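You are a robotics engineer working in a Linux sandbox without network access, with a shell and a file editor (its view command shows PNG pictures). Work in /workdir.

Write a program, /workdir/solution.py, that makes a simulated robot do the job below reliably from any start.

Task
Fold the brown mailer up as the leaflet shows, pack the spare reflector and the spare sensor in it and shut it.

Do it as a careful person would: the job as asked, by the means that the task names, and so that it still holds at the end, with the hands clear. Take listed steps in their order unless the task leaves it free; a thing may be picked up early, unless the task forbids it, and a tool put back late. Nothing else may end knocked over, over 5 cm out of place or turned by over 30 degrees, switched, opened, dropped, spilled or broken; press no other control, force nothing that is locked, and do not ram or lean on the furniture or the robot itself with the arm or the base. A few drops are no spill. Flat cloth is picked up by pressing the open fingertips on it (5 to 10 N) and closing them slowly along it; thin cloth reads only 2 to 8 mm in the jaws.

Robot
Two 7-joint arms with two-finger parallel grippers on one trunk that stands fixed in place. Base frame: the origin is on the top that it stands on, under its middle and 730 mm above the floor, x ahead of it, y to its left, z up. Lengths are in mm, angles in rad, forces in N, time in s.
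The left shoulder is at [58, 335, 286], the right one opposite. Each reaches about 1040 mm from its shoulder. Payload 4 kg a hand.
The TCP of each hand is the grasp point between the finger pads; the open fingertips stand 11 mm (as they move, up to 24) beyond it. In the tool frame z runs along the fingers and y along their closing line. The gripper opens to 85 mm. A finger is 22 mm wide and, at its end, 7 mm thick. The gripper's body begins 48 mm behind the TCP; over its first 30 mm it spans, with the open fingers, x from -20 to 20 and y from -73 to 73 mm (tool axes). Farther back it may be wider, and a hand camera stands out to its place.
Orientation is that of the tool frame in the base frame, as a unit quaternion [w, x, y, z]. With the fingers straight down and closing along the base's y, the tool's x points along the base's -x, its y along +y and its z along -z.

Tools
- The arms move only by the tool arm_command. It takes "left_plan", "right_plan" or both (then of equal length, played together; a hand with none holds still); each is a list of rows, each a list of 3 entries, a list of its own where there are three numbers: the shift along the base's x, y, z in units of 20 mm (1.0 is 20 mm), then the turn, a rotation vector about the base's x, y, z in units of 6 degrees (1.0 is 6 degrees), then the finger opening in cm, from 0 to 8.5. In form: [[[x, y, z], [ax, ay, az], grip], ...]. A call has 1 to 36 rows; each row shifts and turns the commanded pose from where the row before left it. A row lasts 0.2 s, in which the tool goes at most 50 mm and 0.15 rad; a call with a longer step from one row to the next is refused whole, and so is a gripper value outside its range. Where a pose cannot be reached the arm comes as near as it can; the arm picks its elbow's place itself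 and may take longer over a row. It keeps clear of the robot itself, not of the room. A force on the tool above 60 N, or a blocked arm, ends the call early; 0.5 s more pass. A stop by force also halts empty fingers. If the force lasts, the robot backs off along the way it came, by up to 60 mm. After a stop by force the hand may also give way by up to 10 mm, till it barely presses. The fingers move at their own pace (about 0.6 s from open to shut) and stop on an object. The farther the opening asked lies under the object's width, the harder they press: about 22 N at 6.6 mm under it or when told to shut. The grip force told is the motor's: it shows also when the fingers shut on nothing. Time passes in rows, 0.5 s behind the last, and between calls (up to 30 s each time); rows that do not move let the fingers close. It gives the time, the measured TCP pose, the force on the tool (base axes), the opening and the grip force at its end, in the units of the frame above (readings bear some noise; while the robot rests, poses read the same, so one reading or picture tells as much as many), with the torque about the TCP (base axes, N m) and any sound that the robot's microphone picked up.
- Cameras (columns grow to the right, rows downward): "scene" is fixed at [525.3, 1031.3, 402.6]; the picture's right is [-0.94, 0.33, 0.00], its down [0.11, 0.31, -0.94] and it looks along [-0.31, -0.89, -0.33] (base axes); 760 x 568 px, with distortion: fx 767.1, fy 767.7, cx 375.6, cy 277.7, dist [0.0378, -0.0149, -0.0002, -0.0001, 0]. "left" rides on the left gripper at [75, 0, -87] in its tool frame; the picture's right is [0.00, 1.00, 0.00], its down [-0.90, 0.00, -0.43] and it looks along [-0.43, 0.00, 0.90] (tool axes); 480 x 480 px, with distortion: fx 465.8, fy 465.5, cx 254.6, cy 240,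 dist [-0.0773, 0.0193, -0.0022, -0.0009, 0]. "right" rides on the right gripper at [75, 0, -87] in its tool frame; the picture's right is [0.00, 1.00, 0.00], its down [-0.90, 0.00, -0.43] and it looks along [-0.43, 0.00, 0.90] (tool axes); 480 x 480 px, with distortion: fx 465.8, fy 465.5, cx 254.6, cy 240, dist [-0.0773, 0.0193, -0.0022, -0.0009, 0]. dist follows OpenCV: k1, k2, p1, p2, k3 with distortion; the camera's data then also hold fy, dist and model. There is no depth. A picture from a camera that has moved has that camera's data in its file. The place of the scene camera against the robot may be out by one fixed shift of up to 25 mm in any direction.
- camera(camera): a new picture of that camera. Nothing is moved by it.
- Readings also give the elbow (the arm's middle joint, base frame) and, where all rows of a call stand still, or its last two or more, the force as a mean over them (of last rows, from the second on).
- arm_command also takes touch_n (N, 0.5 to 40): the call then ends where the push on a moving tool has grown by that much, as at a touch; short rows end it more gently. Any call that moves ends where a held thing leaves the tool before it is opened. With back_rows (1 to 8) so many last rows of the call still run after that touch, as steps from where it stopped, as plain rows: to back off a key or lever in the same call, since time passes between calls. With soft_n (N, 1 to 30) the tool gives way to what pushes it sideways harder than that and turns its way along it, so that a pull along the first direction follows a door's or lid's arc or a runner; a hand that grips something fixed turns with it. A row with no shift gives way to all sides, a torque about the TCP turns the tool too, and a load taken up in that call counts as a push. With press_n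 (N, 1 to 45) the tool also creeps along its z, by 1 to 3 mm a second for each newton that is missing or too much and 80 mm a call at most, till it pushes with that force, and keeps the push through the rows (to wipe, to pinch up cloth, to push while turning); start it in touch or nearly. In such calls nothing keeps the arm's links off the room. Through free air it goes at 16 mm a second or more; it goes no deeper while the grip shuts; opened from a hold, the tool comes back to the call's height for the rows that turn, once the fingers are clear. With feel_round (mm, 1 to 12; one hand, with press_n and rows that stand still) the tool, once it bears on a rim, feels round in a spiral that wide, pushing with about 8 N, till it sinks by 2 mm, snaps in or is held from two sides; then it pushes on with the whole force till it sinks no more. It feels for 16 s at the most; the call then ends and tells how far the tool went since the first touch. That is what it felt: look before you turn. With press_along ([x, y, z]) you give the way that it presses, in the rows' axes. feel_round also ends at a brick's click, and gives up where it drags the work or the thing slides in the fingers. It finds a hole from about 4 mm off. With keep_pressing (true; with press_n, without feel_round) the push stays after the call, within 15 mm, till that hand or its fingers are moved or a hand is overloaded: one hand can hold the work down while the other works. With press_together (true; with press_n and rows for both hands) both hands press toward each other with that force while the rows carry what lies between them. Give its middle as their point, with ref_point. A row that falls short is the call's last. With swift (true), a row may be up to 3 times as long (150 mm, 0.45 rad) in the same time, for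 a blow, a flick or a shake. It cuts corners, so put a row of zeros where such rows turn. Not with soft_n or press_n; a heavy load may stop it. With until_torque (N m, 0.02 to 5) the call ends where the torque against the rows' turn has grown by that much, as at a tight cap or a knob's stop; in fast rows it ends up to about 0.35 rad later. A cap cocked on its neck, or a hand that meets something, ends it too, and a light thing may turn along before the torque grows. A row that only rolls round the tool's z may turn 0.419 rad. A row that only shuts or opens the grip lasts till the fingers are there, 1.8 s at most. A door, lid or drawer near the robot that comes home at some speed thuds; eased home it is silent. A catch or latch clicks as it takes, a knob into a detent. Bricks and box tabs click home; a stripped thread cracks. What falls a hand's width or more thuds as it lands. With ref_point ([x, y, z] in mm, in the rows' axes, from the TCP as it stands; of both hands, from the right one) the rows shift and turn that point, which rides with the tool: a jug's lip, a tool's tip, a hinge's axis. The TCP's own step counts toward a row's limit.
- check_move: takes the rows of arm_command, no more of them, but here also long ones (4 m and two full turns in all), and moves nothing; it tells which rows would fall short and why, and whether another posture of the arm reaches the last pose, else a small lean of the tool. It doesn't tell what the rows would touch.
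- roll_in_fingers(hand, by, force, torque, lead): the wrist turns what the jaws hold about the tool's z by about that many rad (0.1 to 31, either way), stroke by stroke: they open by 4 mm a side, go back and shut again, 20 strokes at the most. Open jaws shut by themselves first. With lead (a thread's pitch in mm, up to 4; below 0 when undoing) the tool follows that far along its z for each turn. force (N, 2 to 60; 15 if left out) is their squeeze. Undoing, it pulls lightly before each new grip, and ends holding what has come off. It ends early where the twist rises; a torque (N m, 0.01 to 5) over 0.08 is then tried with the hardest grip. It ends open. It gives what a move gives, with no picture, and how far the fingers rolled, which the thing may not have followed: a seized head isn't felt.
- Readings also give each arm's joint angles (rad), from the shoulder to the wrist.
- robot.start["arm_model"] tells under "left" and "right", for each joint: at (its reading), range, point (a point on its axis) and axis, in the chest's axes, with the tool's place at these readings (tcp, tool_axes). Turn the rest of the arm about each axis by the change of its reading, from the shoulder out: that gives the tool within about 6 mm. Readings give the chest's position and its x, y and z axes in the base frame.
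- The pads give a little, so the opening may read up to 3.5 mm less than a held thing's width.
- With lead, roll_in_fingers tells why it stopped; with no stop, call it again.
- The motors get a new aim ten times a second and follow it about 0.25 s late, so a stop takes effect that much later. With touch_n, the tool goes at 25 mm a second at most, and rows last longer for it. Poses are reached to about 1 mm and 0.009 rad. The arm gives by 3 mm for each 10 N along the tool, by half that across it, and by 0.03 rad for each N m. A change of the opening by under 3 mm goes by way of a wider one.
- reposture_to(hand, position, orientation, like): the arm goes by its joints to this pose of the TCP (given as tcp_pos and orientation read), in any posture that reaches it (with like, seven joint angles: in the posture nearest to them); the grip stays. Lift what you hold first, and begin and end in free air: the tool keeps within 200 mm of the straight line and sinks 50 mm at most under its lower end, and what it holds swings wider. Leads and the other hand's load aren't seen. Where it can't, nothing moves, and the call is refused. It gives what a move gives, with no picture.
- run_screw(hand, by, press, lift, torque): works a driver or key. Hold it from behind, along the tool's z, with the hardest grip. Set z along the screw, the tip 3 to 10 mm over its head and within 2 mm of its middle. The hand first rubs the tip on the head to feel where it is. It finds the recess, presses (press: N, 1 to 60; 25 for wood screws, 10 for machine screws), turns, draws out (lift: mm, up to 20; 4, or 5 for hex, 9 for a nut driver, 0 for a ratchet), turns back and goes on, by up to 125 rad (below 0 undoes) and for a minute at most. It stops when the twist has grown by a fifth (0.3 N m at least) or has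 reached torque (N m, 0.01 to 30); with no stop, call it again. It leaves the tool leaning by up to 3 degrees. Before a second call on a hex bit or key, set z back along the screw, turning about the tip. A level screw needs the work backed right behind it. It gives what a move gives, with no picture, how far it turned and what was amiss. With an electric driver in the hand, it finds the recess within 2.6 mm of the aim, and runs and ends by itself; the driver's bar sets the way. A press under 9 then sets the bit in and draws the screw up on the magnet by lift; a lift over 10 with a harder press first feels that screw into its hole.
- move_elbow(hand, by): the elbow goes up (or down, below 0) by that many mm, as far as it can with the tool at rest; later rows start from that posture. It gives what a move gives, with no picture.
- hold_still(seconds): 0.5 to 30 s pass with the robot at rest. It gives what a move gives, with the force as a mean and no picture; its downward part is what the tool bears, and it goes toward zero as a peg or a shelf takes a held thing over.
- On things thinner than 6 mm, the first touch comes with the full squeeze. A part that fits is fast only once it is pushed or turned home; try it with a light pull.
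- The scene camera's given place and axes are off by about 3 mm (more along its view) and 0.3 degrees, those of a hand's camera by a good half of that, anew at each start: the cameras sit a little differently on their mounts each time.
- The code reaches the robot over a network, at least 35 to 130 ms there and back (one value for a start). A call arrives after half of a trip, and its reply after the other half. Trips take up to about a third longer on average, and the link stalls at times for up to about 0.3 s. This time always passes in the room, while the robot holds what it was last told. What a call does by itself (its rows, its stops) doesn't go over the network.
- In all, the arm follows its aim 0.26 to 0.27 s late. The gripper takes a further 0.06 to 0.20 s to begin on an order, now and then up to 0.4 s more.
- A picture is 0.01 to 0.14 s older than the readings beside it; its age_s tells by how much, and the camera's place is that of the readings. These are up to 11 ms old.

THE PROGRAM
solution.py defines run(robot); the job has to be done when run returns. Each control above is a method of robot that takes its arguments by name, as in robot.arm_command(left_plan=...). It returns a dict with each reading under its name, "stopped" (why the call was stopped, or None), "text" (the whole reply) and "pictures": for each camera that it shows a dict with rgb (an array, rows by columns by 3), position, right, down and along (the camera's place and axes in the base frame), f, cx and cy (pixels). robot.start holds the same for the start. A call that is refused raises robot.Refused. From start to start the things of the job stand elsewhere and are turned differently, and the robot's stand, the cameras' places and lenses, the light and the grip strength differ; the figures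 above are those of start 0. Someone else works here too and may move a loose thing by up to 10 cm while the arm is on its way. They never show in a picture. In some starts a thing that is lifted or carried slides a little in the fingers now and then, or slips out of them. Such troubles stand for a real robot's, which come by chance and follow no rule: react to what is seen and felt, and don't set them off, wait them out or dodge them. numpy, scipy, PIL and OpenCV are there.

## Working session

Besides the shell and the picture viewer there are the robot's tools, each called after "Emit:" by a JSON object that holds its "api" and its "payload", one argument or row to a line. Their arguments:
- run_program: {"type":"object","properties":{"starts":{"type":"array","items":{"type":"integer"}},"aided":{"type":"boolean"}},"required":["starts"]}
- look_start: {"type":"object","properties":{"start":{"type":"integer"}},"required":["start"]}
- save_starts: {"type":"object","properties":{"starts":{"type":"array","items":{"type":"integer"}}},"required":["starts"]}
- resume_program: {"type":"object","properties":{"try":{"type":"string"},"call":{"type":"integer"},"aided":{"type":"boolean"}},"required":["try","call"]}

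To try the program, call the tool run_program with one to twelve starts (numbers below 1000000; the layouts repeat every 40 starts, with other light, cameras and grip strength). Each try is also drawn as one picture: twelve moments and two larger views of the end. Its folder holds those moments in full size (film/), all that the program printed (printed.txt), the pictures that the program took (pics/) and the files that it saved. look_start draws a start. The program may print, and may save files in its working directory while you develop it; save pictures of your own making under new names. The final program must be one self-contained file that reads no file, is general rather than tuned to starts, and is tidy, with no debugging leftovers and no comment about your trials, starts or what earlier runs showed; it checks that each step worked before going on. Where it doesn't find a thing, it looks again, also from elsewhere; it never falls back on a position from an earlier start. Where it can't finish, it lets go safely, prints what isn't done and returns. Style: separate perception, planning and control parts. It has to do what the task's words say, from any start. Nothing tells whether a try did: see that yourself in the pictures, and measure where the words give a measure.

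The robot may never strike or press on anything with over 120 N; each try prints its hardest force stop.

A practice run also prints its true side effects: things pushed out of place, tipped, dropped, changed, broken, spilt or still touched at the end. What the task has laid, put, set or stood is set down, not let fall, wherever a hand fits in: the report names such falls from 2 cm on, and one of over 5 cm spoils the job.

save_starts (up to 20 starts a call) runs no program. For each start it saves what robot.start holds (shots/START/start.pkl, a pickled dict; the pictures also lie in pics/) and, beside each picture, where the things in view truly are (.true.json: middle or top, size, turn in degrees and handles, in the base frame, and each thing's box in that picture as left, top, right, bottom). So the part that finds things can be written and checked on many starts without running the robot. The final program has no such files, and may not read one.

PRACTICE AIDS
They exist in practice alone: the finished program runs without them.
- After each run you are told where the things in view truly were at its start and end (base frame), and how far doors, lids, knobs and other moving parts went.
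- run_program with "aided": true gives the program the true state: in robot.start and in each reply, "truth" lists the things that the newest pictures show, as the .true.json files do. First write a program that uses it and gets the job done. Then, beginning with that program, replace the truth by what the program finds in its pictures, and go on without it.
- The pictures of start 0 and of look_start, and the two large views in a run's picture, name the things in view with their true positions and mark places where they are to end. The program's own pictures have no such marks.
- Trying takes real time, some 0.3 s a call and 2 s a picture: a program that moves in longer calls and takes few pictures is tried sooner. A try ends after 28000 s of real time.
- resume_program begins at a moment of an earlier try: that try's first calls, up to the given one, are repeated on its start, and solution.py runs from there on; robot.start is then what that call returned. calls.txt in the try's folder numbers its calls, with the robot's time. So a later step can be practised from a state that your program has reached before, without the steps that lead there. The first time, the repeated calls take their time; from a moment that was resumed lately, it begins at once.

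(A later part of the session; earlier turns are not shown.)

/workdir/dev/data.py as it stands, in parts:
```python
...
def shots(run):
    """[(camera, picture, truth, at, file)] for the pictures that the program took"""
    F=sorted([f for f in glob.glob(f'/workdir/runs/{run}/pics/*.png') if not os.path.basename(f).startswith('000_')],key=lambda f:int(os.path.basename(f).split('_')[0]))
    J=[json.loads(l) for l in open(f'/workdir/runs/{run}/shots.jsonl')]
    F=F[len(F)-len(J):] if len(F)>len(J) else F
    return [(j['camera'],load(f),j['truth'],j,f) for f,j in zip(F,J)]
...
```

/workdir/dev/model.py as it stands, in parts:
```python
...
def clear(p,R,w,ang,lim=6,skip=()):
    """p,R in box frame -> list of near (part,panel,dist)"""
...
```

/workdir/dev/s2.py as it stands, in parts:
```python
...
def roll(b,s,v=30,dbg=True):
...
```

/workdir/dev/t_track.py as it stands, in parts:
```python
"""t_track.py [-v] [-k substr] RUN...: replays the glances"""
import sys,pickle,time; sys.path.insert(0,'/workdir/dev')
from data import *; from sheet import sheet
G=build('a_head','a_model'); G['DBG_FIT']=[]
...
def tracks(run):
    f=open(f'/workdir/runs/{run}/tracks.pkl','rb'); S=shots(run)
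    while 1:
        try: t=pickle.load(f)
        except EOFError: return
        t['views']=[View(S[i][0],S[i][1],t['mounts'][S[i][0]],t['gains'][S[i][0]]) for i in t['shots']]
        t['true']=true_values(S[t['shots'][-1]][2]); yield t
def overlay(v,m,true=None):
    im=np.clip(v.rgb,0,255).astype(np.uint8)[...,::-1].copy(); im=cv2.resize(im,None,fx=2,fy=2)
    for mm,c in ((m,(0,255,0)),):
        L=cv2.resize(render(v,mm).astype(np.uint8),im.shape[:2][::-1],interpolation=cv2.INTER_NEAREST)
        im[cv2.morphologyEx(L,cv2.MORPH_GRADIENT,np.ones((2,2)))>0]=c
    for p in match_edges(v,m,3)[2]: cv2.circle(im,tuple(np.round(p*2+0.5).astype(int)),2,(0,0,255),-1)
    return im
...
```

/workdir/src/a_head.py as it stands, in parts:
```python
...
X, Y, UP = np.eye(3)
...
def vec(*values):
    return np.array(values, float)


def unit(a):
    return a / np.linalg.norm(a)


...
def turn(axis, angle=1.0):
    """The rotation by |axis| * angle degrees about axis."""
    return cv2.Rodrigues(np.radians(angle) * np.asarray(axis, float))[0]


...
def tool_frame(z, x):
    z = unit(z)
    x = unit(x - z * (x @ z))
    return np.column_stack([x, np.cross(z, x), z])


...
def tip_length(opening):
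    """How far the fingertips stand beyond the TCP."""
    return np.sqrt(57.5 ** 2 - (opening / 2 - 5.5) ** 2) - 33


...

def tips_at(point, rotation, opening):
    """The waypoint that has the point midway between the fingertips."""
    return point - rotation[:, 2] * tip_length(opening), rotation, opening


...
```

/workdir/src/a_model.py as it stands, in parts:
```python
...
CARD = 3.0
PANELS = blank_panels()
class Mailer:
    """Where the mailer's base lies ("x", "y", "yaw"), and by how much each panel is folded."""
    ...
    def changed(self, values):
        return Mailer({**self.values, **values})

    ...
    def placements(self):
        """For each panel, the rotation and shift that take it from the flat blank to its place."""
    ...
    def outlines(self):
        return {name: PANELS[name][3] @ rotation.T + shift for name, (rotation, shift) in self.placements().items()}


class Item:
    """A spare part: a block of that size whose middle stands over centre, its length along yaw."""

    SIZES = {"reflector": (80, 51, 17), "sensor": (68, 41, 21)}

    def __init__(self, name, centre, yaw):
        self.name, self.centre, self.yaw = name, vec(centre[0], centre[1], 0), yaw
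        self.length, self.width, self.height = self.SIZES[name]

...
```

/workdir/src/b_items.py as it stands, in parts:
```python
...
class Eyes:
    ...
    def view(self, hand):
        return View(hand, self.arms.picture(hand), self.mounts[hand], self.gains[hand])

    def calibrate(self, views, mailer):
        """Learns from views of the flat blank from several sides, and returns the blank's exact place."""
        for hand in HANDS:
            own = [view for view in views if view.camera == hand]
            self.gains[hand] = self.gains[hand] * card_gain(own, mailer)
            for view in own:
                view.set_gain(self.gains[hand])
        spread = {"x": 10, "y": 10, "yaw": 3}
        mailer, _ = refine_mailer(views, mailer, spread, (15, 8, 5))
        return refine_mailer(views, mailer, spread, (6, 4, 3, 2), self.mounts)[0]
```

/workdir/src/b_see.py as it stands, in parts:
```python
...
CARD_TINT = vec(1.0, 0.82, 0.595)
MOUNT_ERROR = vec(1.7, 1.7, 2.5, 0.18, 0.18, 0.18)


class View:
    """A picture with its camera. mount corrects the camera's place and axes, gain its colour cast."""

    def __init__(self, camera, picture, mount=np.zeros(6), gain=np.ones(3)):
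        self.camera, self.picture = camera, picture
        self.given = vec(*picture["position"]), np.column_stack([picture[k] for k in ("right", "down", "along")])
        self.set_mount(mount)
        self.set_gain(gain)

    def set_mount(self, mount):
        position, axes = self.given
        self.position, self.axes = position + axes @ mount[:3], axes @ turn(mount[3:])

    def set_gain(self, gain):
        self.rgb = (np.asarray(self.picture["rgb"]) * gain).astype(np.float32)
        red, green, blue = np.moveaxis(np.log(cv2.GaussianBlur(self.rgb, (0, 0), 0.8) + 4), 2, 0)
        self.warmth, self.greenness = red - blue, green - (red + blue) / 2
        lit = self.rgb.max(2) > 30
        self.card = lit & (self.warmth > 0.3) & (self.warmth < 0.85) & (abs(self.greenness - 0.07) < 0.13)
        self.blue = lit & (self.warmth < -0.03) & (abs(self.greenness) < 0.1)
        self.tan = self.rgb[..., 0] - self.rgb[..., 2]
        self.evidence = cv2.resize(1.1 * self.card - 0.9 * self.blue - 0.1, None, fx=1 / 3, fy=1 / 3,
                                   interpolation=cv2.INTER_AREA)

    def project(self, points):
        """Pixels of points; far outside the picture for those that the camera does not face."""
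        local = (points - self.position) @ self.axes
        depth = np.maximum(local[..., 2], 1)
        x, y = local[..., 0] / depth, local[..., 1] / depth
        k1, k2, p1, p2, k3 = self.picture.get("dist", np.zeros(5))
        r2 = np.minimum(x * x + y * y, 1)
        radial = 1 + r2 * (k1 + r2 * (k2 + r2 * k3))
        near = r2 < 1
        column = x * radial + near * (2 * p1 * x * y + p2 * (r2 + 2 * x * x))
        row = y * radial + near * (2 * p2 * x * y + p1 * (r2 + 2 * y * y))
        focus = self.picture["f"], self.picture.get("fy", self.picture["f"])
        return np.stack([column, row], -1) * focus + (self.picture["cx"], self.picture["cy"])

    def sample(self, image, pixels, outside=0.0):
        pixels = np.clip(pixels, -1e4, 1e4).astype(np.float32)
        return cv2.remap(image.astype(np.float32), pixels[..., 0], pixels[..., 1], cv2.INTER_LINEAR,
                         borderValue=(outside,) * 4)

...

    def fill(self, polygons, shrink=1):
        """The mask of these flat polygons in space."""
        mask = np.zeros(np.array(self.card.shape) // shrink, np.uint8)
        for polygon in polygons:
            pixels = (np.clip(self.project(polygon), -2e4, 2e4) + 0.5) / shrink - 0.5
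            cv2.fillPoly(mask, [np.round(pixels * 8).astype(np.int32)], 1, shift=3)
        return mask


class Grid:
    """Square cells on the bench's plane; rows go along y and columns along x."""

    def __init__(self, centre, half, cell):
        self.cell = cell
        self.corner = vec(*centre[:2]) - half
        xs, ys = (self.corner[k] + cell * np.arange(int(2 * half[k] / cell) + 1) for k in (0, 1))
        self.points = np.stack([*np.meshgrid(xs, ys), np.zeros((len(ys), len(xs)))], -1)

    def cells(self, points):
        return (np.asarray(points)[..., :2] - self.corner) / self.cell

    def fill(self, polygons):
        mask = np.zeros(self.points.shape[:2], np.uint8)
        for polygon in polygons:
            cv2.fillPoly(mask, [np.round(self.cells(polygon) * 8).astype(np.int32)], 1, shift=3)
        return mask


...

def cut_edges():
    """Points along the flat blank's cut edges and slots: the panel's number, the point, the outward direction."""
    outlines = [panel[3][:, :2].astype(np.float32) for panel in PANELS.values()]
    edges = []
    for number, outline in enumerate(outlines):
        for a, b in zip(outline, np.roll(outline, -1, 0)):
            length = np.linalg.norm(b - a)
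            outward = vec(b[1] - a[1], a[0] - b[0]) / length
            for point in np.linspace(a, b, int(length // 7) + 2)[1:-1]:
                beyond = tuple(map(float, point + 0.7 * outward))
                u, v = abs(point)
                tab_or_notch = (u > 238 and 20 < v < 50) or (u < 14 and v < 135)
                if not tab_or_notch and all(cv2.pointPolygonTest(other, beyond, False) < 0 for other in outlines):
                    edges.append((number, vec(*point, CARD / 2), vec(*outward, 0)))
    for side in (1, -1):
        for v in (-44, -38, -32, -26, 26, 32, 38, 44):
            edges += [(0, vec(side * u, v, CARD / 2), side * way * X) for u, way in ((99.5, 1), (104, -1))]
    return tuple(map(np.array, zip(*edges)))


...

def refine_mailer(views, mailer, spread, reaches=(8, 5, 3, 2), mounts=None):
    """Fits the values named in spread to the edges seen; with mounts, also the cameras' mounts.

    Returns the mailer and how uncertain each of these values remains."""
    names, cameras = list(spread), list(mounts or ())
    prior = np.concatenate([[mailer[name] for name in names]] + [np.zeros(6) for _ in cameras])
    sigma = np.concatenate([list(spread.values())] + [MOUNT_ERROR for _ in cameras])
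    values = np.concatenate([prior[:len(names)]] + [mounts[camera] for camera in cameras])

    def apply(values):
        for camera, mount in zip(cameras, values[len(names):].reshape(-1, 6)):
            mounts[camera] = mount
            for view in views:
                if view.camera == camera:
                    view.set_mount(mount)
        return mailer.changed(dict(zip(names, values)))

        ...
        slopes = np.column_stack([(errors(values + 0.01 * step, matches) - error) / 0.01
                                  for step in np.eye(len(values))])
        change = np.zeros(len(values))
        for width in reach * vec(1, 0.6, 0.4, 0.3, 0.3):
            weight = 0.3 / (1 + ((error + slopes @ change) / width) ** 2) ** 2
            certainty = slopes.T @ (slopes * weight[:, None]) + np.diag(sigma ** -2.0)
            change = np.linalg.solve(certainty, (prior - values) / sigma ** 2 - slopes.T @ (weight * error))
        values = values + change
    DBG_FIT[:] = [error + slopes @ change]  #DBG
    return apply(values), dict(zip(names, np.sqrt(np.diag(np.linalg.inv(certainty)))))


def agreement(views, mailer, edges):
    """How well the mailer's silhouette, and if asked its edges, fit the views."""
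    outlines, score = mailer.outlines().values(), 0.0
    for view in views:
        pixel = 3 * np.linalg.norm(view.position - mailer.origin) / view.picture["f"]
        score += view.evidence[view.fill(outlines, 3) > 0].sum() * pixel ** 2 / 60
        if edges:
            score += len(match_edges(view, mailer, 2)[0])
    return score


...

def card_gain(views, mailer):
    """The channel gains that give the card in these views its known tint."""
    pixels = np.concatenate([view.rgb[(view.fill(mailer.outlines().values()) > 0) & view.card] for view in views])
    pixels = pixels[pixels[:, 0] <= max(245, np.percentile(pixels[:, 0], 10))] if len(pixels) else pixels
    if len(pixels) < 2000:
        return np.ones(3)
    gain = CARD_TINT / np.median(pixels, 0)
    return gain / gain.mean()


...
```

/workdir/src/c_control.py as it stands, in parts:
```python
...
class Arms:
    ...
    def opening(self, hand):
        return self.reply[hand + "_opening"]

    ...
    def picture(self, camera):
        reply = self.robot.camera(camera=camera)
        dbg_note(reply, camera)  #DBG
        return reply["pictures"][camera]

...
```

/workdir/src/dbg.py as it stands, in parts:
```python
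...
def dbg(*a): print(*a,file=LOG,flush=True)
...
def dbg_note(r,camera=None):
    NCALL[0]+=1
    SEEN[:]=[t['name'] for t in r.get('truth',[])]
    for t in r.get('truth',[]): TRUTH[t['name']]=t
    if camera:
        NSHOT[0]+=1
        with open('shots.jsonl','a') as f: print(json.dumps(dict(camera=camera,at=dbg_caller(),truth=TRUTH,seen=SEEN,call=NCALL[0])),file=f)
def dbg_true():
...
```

View /workdir/pics/a.png

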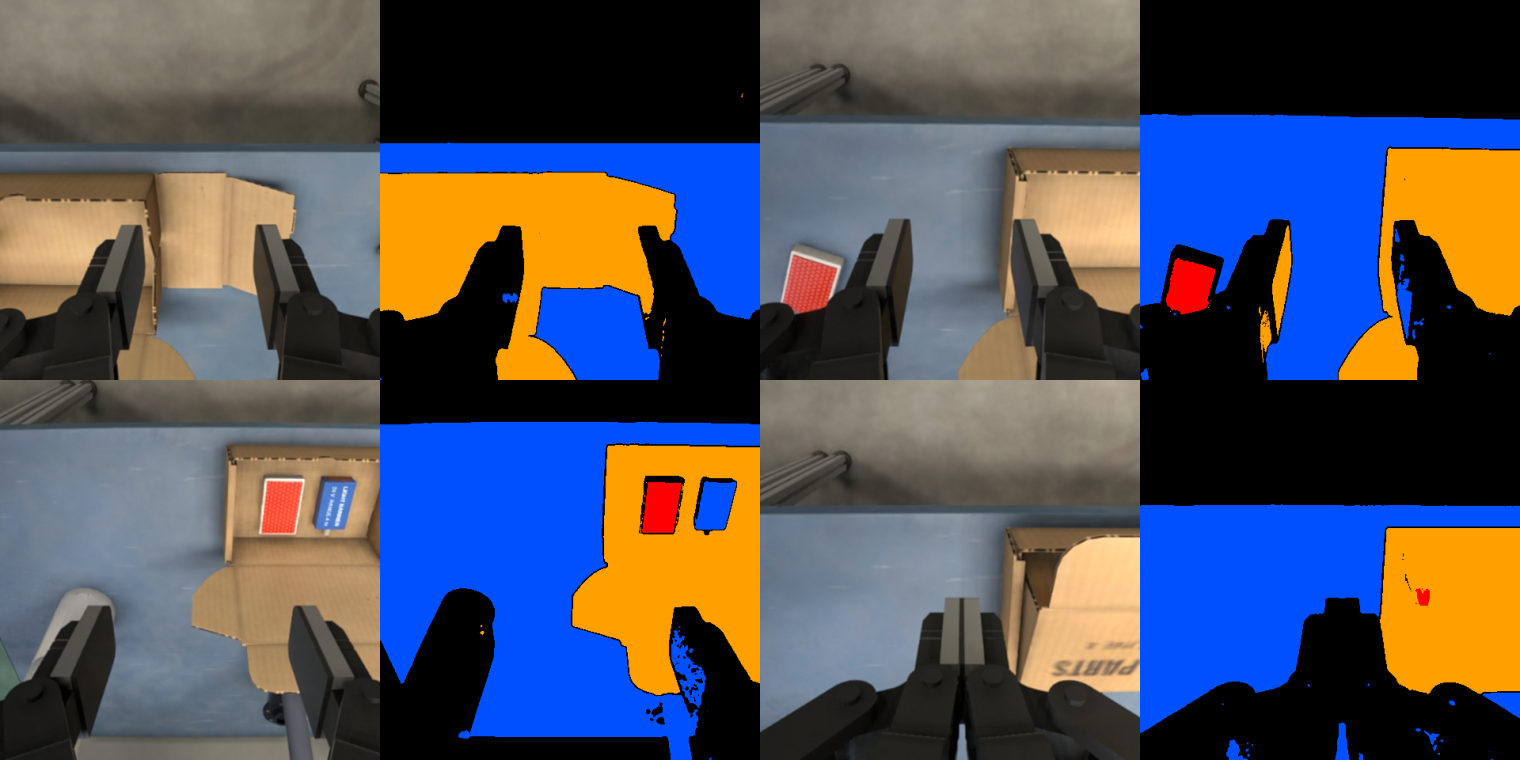

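```bash
cd /workdir && python3 - <<'E'
s=open('src/b_see.py').read()
a=s.index('class View:'); b=s.index('    def project(self')
s=s[:a]+'''class View:
    """A hand camera's picture. mount corrects the camera's place and axes, gain its colour cast."""

    def __init__(self, camera, picture, opening, mount=np.zeros(6), gain=np.ones(3)):
        self.camera, self.picture = camera, picture
        self.given = vec(*picture["position"]), np.column_stack([picture[k] for k in ("right", "down", "along")])
        self.set_mount(mount)
        fingers = [(part - CAMERA_PLACE) @ CAMERA_AXES @ self.axes.T + self.position for part in finger_parts(opening)]
        self.clear = cv2.dilate(self.fill(fingers), np.ones((9, 9))) == 0
        self.set_gain(gain)

    def set_mount(self, mount):
        position, axes = self.given
        self.position, self.axes = position + axes @ mount[:3], axes @ turn(mount[3:])

    def set_gain(self, gain):
        self.rgb = (np.asarray(self.picture["rgb"]) * gain).astype(np.float32)
        red, green, blue = np.moveaxis(np.log(cv2.GaussianBlur(self.rgb, (0, 0), 0.8) + 4), 2, 0)
        self.warmth, self.greenness = red - blue, green - (red + blue) / 2
        lit = self.clear & (self.rgb.max(2) > 30)
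        self.card = lit & (self.warmth > 0.3) & (self.warmth < 0.85) & (abs(self.greenness - 0.07) < 0.13)
        self.blue = lit & (self.warmth < -0.03) & (abs(self.greenness) < 0.1)
        self.tan = np.where(self.clear, self.rgb[..., 0] - self.rgb[..., 2], np.nan)
        known = cv2.morphologyEx((self.card | self.blue).astype(np.uint8), cv2.MORPH_CLOSE, np.ones((7, 7)))
        contrast = np.tanh(cv2.morphologyEx(red, cv2.MORPH_GRADIENT, np.ones((3, 3))) / 0.2) - 0.45
        self.area_evidence, self.line_evidence = (
            cv2.resize(image, None, fx=1 / COARSE, fy=1 / COARSE, interpolation=cv2.INTER_AREA)
            for image in (1.1 * self.card - 0.9 * self.blue - 0.1 * self.clear, contrast * known))

'''+s[b:]
a=s.index('    def fill(self, polygons, shrink=1)'); b=s.index('class Grid')
s=s[:a]+'''    def fill(self, bodies, shrink=1):
        """The mask of these convex bodies, each given by its corners."""
        mask = np.zeros(np.array(np.shape(self.picture["rgb"])[:2]) // shrink, np.uint8)
        for corners in bodies:
            pixels = (np.clip(self.project(corners), -2e4, 2e4) + 0.5) / shrink - 0.5
            cv2.fillPoly(mask, [cv2.convexHull(np.round(pixels * 8).astype(np.int32))], 1, shift=3)
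        return mask

    def rays(self, rows, columns):
        x, y = (columns - self.picture["cx"]) / self.picture["f"], (rows - self.picture["cy"]) / self.picture["f"]
        return np.column_stack([x, y, np.ones(len(x))]) @ self.axes.T


'''+s[b:]
s=s.replace('''MOUNT_ERROR = vec(1.7, 1.7, 2.5, 0.18, 0.18, 0.18)
''','''CAMERA_PLACE = vec(75, 0, -87)
CAMERA_AXES = tool_frame(vec(-0.43, 0, 0.9), Y)
MOUNT_ERROR = vec(1.7, 1.7, 2.5, 0.18, 0.18, 0.18)
COARSE = 2
''')
a=s.index('def cut_edges'); b=s.index('def refine_mailer')
s=s[:a]+'''def blank_edges():
    """Points along the panels' edges: the panel's number, the point and the outward direction."""
    edges = []
    for number, (*_, outline) in enumerate(PANELS.values()):
        for a, b in zip(outline, np.roll(outline, -1, 0)):
            for point in np.linspace(a, b, int(np.linalg.norm(b - a) // 7) + 2)[1:-1]:
                u, v, _ = abs(point)
                tab_or_notch = (u > 238 and 20 < v < 50) or (u < 14 and v > 120)
                if not tab_or_notch:
                    edges.append((number, point, np.cross(unit(b - a), UP)))
    return tuple(map(np.array, zip(*edges)))


EDGE_PANEL, EDGE_POINT, EDGE_OUTWARD = blank_edges()


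def place_points(mailer, panels, points):
    rotations, shifts = map(np.array, zip(*mailer.placements().values()))
    return np.einsum("nij,nj->ni", rotations[panels], points) + shifts[panels]


def render(view, mailer):
    """A coarse picture of the mailer, in which each flat stretch of card has its own number."""
    labels, nearest = np.zeros(view.area_evidence.shape, np.uint8), np.full(view.area_evidence.shape, np.inf)
    numbers = {}
    for name, corners in mailer.slabs().items():
        parent = PANELS[name][0]
        numbers[name] = numbers[parent] if parent and abs(mailer[name]) < 12 else len(numbers) + 1
        rows, columns = np.nonzero(view.fill([corners], COARSE))
        normal, depths = corners[len(corners) // 2] - corners[0], (corners - view.position) @ view.axes[:, 2]
        slant = view.rays(COARSE * (rows + 0.5), COARSE * (columns + 0.5)) @ normal
        depth = (corners.mean(0) - view.position) @ normal / np.where(slant == 0, 1e-9, slant)
        depth = np.clip(depth, depths.min(), depths.max())
        ahead = depth < nearest[rows, columns]
        labels[rows[ahead], columns[ahead]], nearest[rows[ahead], columns[ahead]] = numbers[name], depth[ahead]
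    return labels


def match_edges(view, mailer, reach):
    """Where the picture shows the mailer's silhouette, within reach mm of where it is expected."""
    middle = place_points(mailer, EDGE_PANEL, EDGE_POINT)
    normal = place_points(mailer, EDGE_PANEL, EDGE_POINT + UP) - middle
    sight = view.position - middle
    distance = np.linalg.norm(sight, axis=1)
    facing = (sight * normal).sum(1) / distance
    local = EDGE_POINT + np.sign(facing)[:, None] * UP * CARD / 2
    pixels = view.project(place_points(mailer, EDGE_PANEL, local))
    along = view.project(place_points(mailer, EDGE_PANEL, local + np.cross(UP, EDGE_OUTWARD))) - pixels
    outward = view.project(place_points(mailer, EDGE_PANEL, local + EDGE_OUTWARD)) - pixels
    across = along[:, ::-1] * (1, -1) / (np.linalg.norm(along, axis=1, keepdims=True) + 1e-9)
    across *= np.sign((across * outward).sum(1, keepdims=True))
    scale = view.picture["f"] / distance
    longest = np.ceil(min(2 * reach, 18)) + 5
    steps = np.arange(-longest, longest + 0.1, 0.5)
    lines = pixels[:, None] + steps[:, None] * across[:, None]
    tan = view.sample(view.tan, lines, np.nan)
    card = view.sample(view.card, lines)
    drop = np.zeros_like(tan)
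    drop[:, 6:-2] = (tan[:, 4:-4] - tan[:, 8:]) / np.maximum(tan[:, :-8], 15) * (card[:, :-8] > 0.9)
    drop = np.nan_to_num(drop)
    offset = abs(steps) / np.maximum(reach * scale, 2.5)[:, None]
    peak = np.clip((drop * (offset < 1) * (1 - 0.4 * offset ** 2)).argmax(1), 1, len(steps) - 2)
    before, top, after = (drop[np.arange(len(peak)), peak + k] for k in (-1, 0, 1))
    found = steps[peak] + 0.25 * (before - after) / np.minimum(before - 2 * top + after, -1e-6)
    beyond = pixels[:, None] + (scale[:, None] * (3, 6))[..., None] * across[:, None]
    good = (top > 0.25) & (top >= before) & (top >= after) & (abs(facing) > 0.1)
    good &= view.sample(view.fill(mailer.slabs().values()), beyond).max(1) < 0.5
    return EDGE_PANEL[good], local[good], (pixels + found[:, None] * across)[good], across[good] / scale[good, None]


'''+s[b:]
s=s.replace('''cameras' mounts.

    Returns the mailer and how uncertain each of these values remains."""''','''cameras' mounts."""''')
s=s.replace('''    DBG_FIT[:] = [error + slopes @ change]  #DBG
    return apply(values), dict(zip(names, np.sqrt(np.diag(np.linalg.inv(certainty)))))''','''    return apply(values)''')
a=s.index('def agreement'); b=s.index('def card_gain')
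s=s[:a]+'''def agreement(views, mailer, lines):
    """How well the mailer's silhouette, and if asked the lines between its panels, fit the views."""
    score = 0.0
    for view in views:
        pixel = COARSE * np.linalg.norm(view.position - mailer.origin) / view.picture["f"]
        labels = render(view, mailer) if lines else view.fill(mailer.slabs().values(), COARSE)
        score += view.area_evidence[labels > 0].sum() * pixel ** 2 / 60
        if lines:
            score += view.line_evidence[cv2.morphologyEx(labels, cv2.MORPH_GRADIENT, np.ones((3, 3))) > 0].sum() * pixel / 8
    return score


def mismatch(views, mailer):
    """The share of the mailer's silhouette that shows bare bench, or that card beside it would add."""
    wrong = total = 0
    for view in views:
        shape = view.fill(mailer.slabs().values())
        core, rim, near = (cv2.erode(shape, np.ones((5, 5))), cv2.dilate(shape, np.ones((5, 5))),
                           cv2.dilate(shape, np.ones((41, 41))))
        core &= 1 - view.fill([mailer.inside()])
        wrong += view.blue[core > 0].sum() + view.card[near > rim].sum()
        total += view.card[shape > 0].sum()
    return (wrong + 1) / (total + 1)


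def track_mailer(views, mailer, doubts, shift=0):
    """The mailer as the views show it. doubts names the folds that may lie anywhere in a range, as
    (lowest, likeliest, highest); shift is how far it may have slid beyond a few mm."""
    def scan(name, candidates, lines, likeliest):
        scores = [agreement(views, mailer.changed({name: value}), lines) - abs(value - likeliest) / 30
                  for value in candidates]
        return mailer.changed({name: candidates[np.argmax(scores)]})

    mailer = mailer.changed({name: likeliest for name, (_, likeliest, _) in doubts.items()})
    for reach in (shift, shift / 2, shift / 4, shift / 8) if shift else ():
        for name, size in (("x", 1), ("y", 1), ("yaw", 0.4)):
            mailer = scan(name, mailer[name] + size * np.linspace(-reach, reach, 21), False, mailer[name])
    for lines in (False, True):
        for name, (lowest, likeliest, highest) in doubts.items():
            mailer = scan(name, np.append(np.arange(lowest, highest + 1, 3), likeliest), lines, likeliest)
        spread = {name: 3 for name in list(PANELS)[1:] if mailer[name] > 3 or name in doubts}
        mailer = refine_mailer(views, mailer, {"x": 6, "y": 6, "yaw": 2, **spread}, (4, 3, 2) if lines else (10, 6, 4))
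    return mailer


'''+s[b:]
open('src/b_see.py','w').write(s)

s=open('src/a_model.py').read()
s=s.replace('''        return {name: PANELS[name][3] @ rotation.T + shift for name, (rotation, shift) in self.placements().items()}
''','''        return {name: PANELS[name][3] @ rotation.T + shift for name, (rotation, shift) in self.placements().items()}

    def slabs(self):
        """For each panel, the corners of its lower face and then those of its upper face."""
        return {name: np.vstack([PANELS[name][3] + k * CARD / 2 * UP for k in (-1, 1)]) @ rotation.T + shift
                for name, (rotation, shift) in self.placements().items()}

    def inside(self):
        """The corners of the space that the packed items take."""
        return np.array([self.point(*corner) for corner in product((-85, 85), (-45, 55), (0, 25))])
''')
open('src/a_model.py','w').write(s)
s=open('src/a_head.py').read()
s=s.replace('''def tips_at(point''','''def finger_parts(opening):
    """Convex bodies, in tool axes, that cover the two fingers and their links."""
    half, tip = opening / 2, tip_length(opening)
    pad = ((11, half, tip), (11, half + 8, tip), (8, half + 14, tip - 6), (11, half, tip - 40), (13, half + 21, tip - 40))
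    links = ((18, half - 2, tip - 40), (16, half + 24, tip - 38), (16, half + 40, tip - 52), (20, 8, -55), (20, 70, -55))
    return [np.array([(k * x, finger * y, z) for k in (1, -1) for x, y, z in part])
            for finger in (1, -1) for part in (pad, links)]


def tips_at(point''')
open('src/a_head.py','w').write(s)
s=open('src/b_items.py').read()
s=s.replace("View(hand, self.arms.picture(hand), self.mounts[hand]","View(hand, self.arms.picture(hand), self.arms.opening(hand), self.mounts[hand]")
s=s.replace("mailer, _ = refine_mailer(views, mailer, spread, (15, 8, 5))","mailer = refine_mailer(views, mailer, spread, (15, 8, 5))").replace("self.mounts)[0]","self.mounts)")
open('src/b_items.py','w').write(s)
s=open('src/dbg.py').read()
s=s.replace("seen=SEEN,call=NCALL[0])","seen=SEEN,call=NCALL[0],opening=r[camera+'_opening'])")
open('src/dbg.py','w').write(s)
s=open('dev/data.py').read()
s=s.replace("    F=F[len(F)","""    if J and 'opening' not in J[0]:
        import re
        g={'l':85,'r':85}; G={}
        for l in open(f'/workdir/runs/{run}/log.txt'):
            if l[0]=='#':
                for h,x in re.findall(r' ([lr]) [-\\d,]+ (?:[eF][-\\d,]+ )*g(\\d+)',l): g[h]=int(x)
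                G[int(l[1:].split()[0])]=dict(g)
        for j in J: j['opening']=G[max(k for k in G if k<j['call'])][j['camera'][0]]
    F=F[len(F)""")
open('dev/data.py','w').write(s)
s=open('dev/t_track.py').read()
s=s.replace("View(S[i][0],S[i][1],","View(S[i][0],S[i][1],S[i][3]['opening'],")
s=s.replace("    for p in match_edges","    im[cv2.resize(cv2.morphologyEx(v.clear.astype(np.uint8),cv2.MORPH_GRADIENT,np.ones((2,2))),None,fx=2,fy=2)>0]=(255,255,0)\n    for p in match_edges")
open('dev/t_track.py','w').write(s)
E
python3 dev/t_track.py 041_start14 041_start17 -q; python3 dev/t_track.py 041_start38 -v -k crease_side:1346,close_second,prepare_lid,shut_lid
```

```text
1_start14 fetch_blank:1279   0s mis=0.002  -0.2   1.8  -0.4
1_start14 fetch_blank:1285   0s mis=0.005   2.3   1.6   0.2
1_start14 fold_front_wall:13 1s mis=0.003   2.2   1.1   0.2
1_start14 crease_side:1346   3s mis=0.002   0.3  -0.2   0.3 rI:36/31
1_start14 crease_side:1329   0s mis=0.002  -1.0  -0.1   0.5 rbe:88/78
1_start14 raise_back_wall:13 1s mis=0.000  -1.3   0.7  -0.8 rbe:78/90
1_start14 close_second_side: 0s mis=0.242  19.3  -3.1  -1.8 F:81/87 B:70/84
1_start14 close_second_side: 1s mis=0.000  -1.5   1.7  -0.1
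1_start14 shut_lid:1550      3s mis=0.000  -1.5   0.1   0.2 T:93/85
1_start17 fetch_blank:1285   0s mis=0.008   6.1   1.6   1.8 F:21/0
1_start17 fetch_blank:1285   0s mis=0.004   2.6   0.2   0.5
1_start17 fold_front_wall:13 1s mis=0.005   3.0  -1.5   1.1
1_start17 crease_side:1346   2s mis=0.001  -0.5  -0.5  -0.2 rfe:84/88
1_start17 crease_side:1346   2s mis=0.002   0.5  -0.9  -0.4 lI:36/30
n 27 mean [1.17 0.09 0.03] sd [3.9  1.22 0.65]
1_start38 crease_side:1346   2s mis=0.002   2.7  -0.8   0.0
1_start38 crease_side:1346   2s mis=0.001   0.7  -0.6   0.2
1_start38 close_second_side: 0s mis=0.149  13.3  -0.4  -0.0 F:78/86 B:70/84
1_start38 close_second_side: 1s mis=0.001   0.7   1.6  -0.2
1_start38 prepare_lid:1573   1s mis=0.000   0.6   0.2  -0.3
1_start38 shut_lid:1550      3s mis=0.000   1.1  -0.1  -0.1 Lid:30/71 T:88/8 rW:83/88
n 6 mean [ 3.18 -0.02 -0.07] sd [4.57 0.77 0.14]
```

View /workdir/pics/a.png

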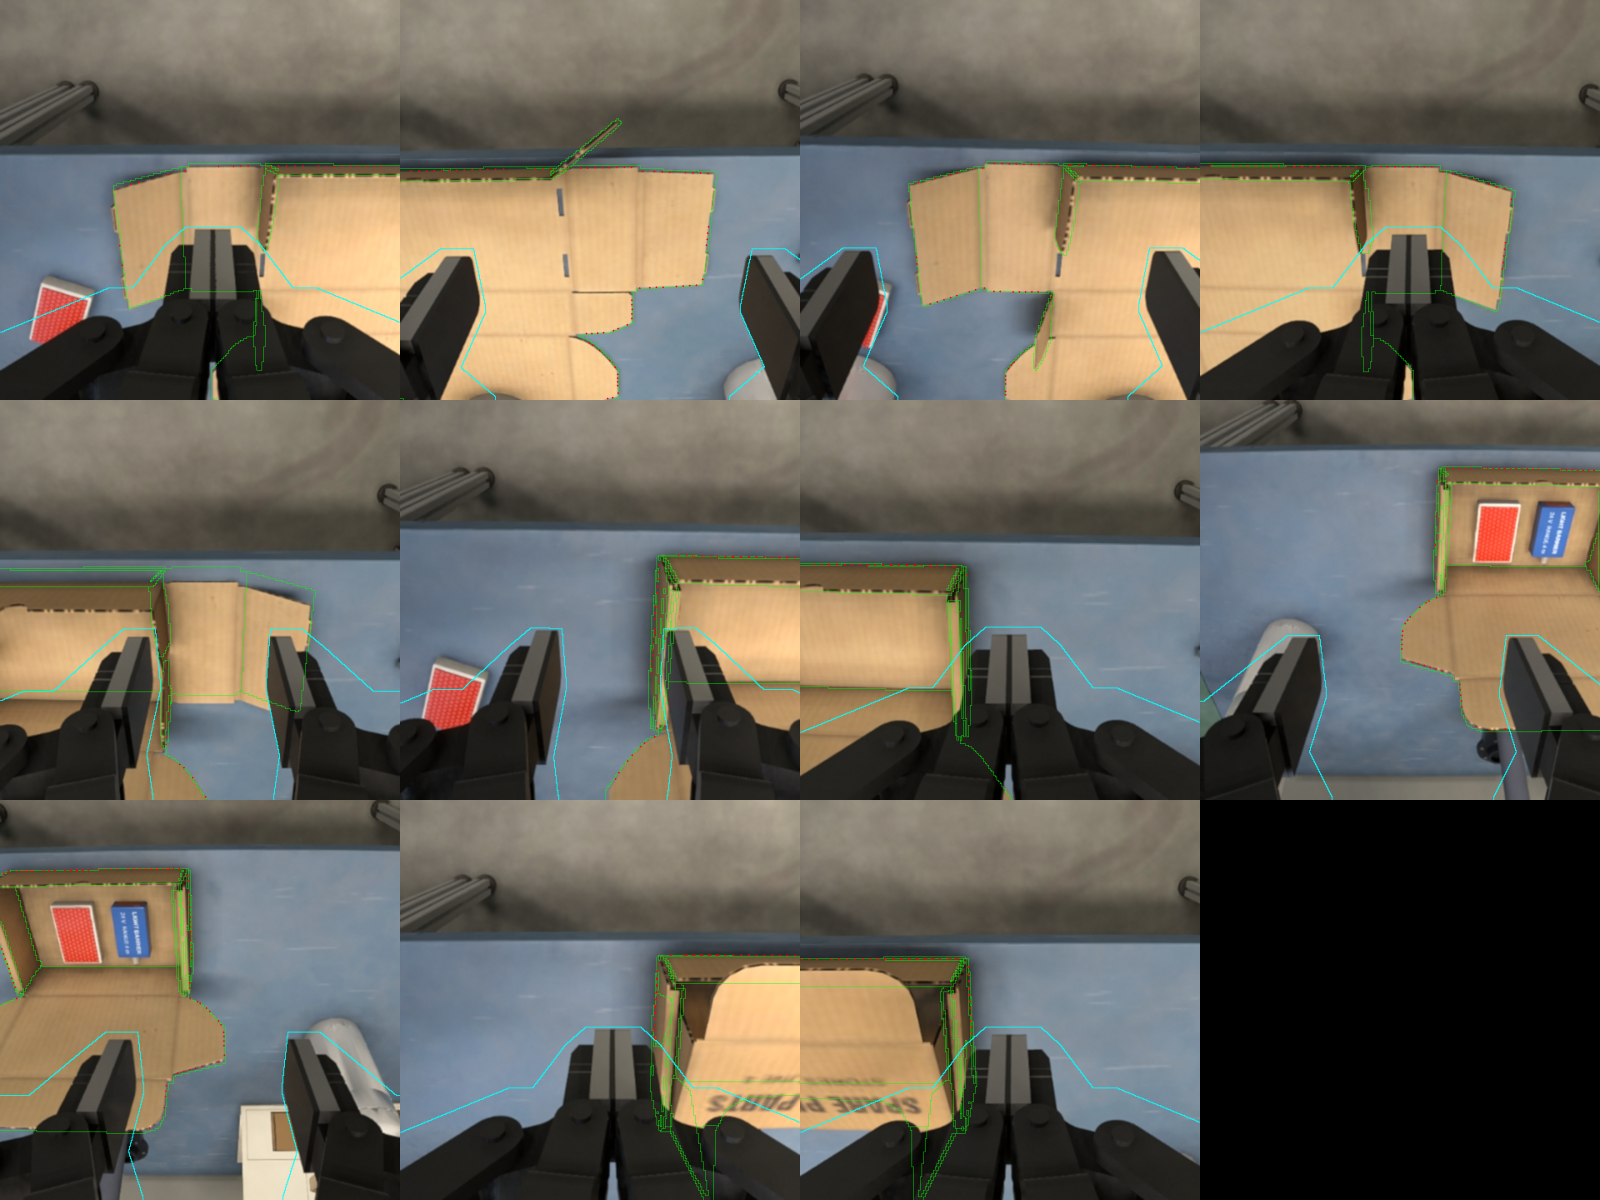

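```bash
cd /workdir && cat > dev/t_res.py <<'E'
import sys; sys.path.insert(0,'/workdir/dev')
from t_track import *
from collections import defaultdict
R=defaultdict(list); N=list(PANELS)
for run in sys.argv[1:]:
    for t in tracks(run):
        m=Mailer(t['values']).changed(t['true'])
        for v in t['views']:
            p,l,tg,ac=match_edges(v,m,4)
            if not len(p): continue
            r=-((v.project(place_points(m,p,l))-tg)*ac).sum(1)
            for pi,li,ri in zip(p,l,r):
                k=np.argmin(np.linalg.norm(EDGE_POINT[:,:2]-li[:2],axis=1)+100*(EDGE_PANEL!=pi)); o=EDGE_OUTWARD[k]; n=N[pi]
                d='front' if o[1]<-0.7 else 'back' if o[1]>0.7 else 'out' if o[0]*li[0]>0 else 'in'
                R[(n if isinstance(n,str) else n[0]),d,'flat' if abs(m.placements()[n][0][2,2])>0.95 else 'up','top' if li[2]>1 else 'under'].append(ri)
for k in sorted(R):
    if len(R[k])>25: r=np.array(R[k]); print(k,len(r),'med %.1f'%np.median(r),'iqr %.1f'%(np.percentile(r,75)-np.percentile(r,25)))
E
python3 dev/t_res.py 041_start14 041_start17 041_start38;  python3 dev/t_track.py 041_start17 -v -k fetch_blank:1285,fold_front_wall:1309
```

```text
('back', 'out', 'up', 'top') 38 med -0.2 iqr 0.9
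('back ear', 'back', 'flat', 'top') 62 med -0.1 iqr 1.3
('back ear', 'out', 'flat', 'top') 37 med 0.5 iqr 0.6
('base', 'front', 'flat', 'top') 533 med 1.3 iqr 1.6
('base', 'out', 'flat', 'top') 142 med 1.3 iqr 0.6
('front', 'back', 'up', 'under') 671 med -0.2 iqr 1.6
('front', 'front', 'flat', 'top') 83 med 0.3 iqr 0.9
('front', 'front', 'up', 'top') 54 med 1.5 iqr 0.6
('front ear', 'back', 'up', 'under') 56 med -0.4 iqr 1.5
('front ear', 'front', 'flat', 'top') 50 med 0.2 iqr 1.5
('front ear', 'front', 'up', 'top') 38 med 1.1 iqr 1.0
('front ear', 'out', 'flat', 'top') 26 med 0.4 iqr 0.2
('front ear', 'out', 'up', 'top') 29 med 0.3 iqr 0.6
('front ear', 'out', 'up', 'under') 28 med 1.2 iqr 0.5
('inner', 'back', 'flat', 'top') 66 med -0.4 iqr 1.5
('inner', 'back', 'up', 'top') 36 med -0.1 iqr 1.2
('inner', 'front', 'flat', 'top') 179 med 0.3 iqr 1.7
('inner', 'front', 'up', 'top') 77 med 0.6 iqr 0.8
('inner', 'out', 'flat', 'top') 137 med -0.2 iqr 1.2
('inner', 'out', 'up', 'top') 52 med 0.5 iqr 0.8
('outer', 'back', 'flat', 'top') 58 med -0.3 iqr 1.5
('outer', 'front', 'flat', 'top') 172 med 0.5 iqr 1.0
('outer', 'in', 'up', 'under') 87 med -0.3 iqr 0.4
('top', 'front', 'flat', 'top') 36 med 0.4 iqr 1.5
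('top', 'in', 'flat', 'under') 31 med 1.0 iqr 0.4
('wing', 'back', 'up', 'top') 43 med 0.9 iqr 2.0
('wing', 'front', 'up', 'top') 49 med 0.1 iqr 1.0
('wing', 'out', 'flat', 'top') 95 med 0.5 iqr 1.1
('wing', 'out', 'up', 'top') 91 med 0.4 iqr 1.4
1_start17 fetch_blank:1285   0s mis=0.008   6.1   1.6   1.8 F:21/0
1_start17 fetch_blank:1285   0s mis=0.004   2.6   0.2   0.5
1_start17 fold_front_wall:13 1s mis=0.005   3.0  -1.5   1.1
n 3 mean [3.91 0.08 1.15] sd [1.55 1.27 0.55]
```

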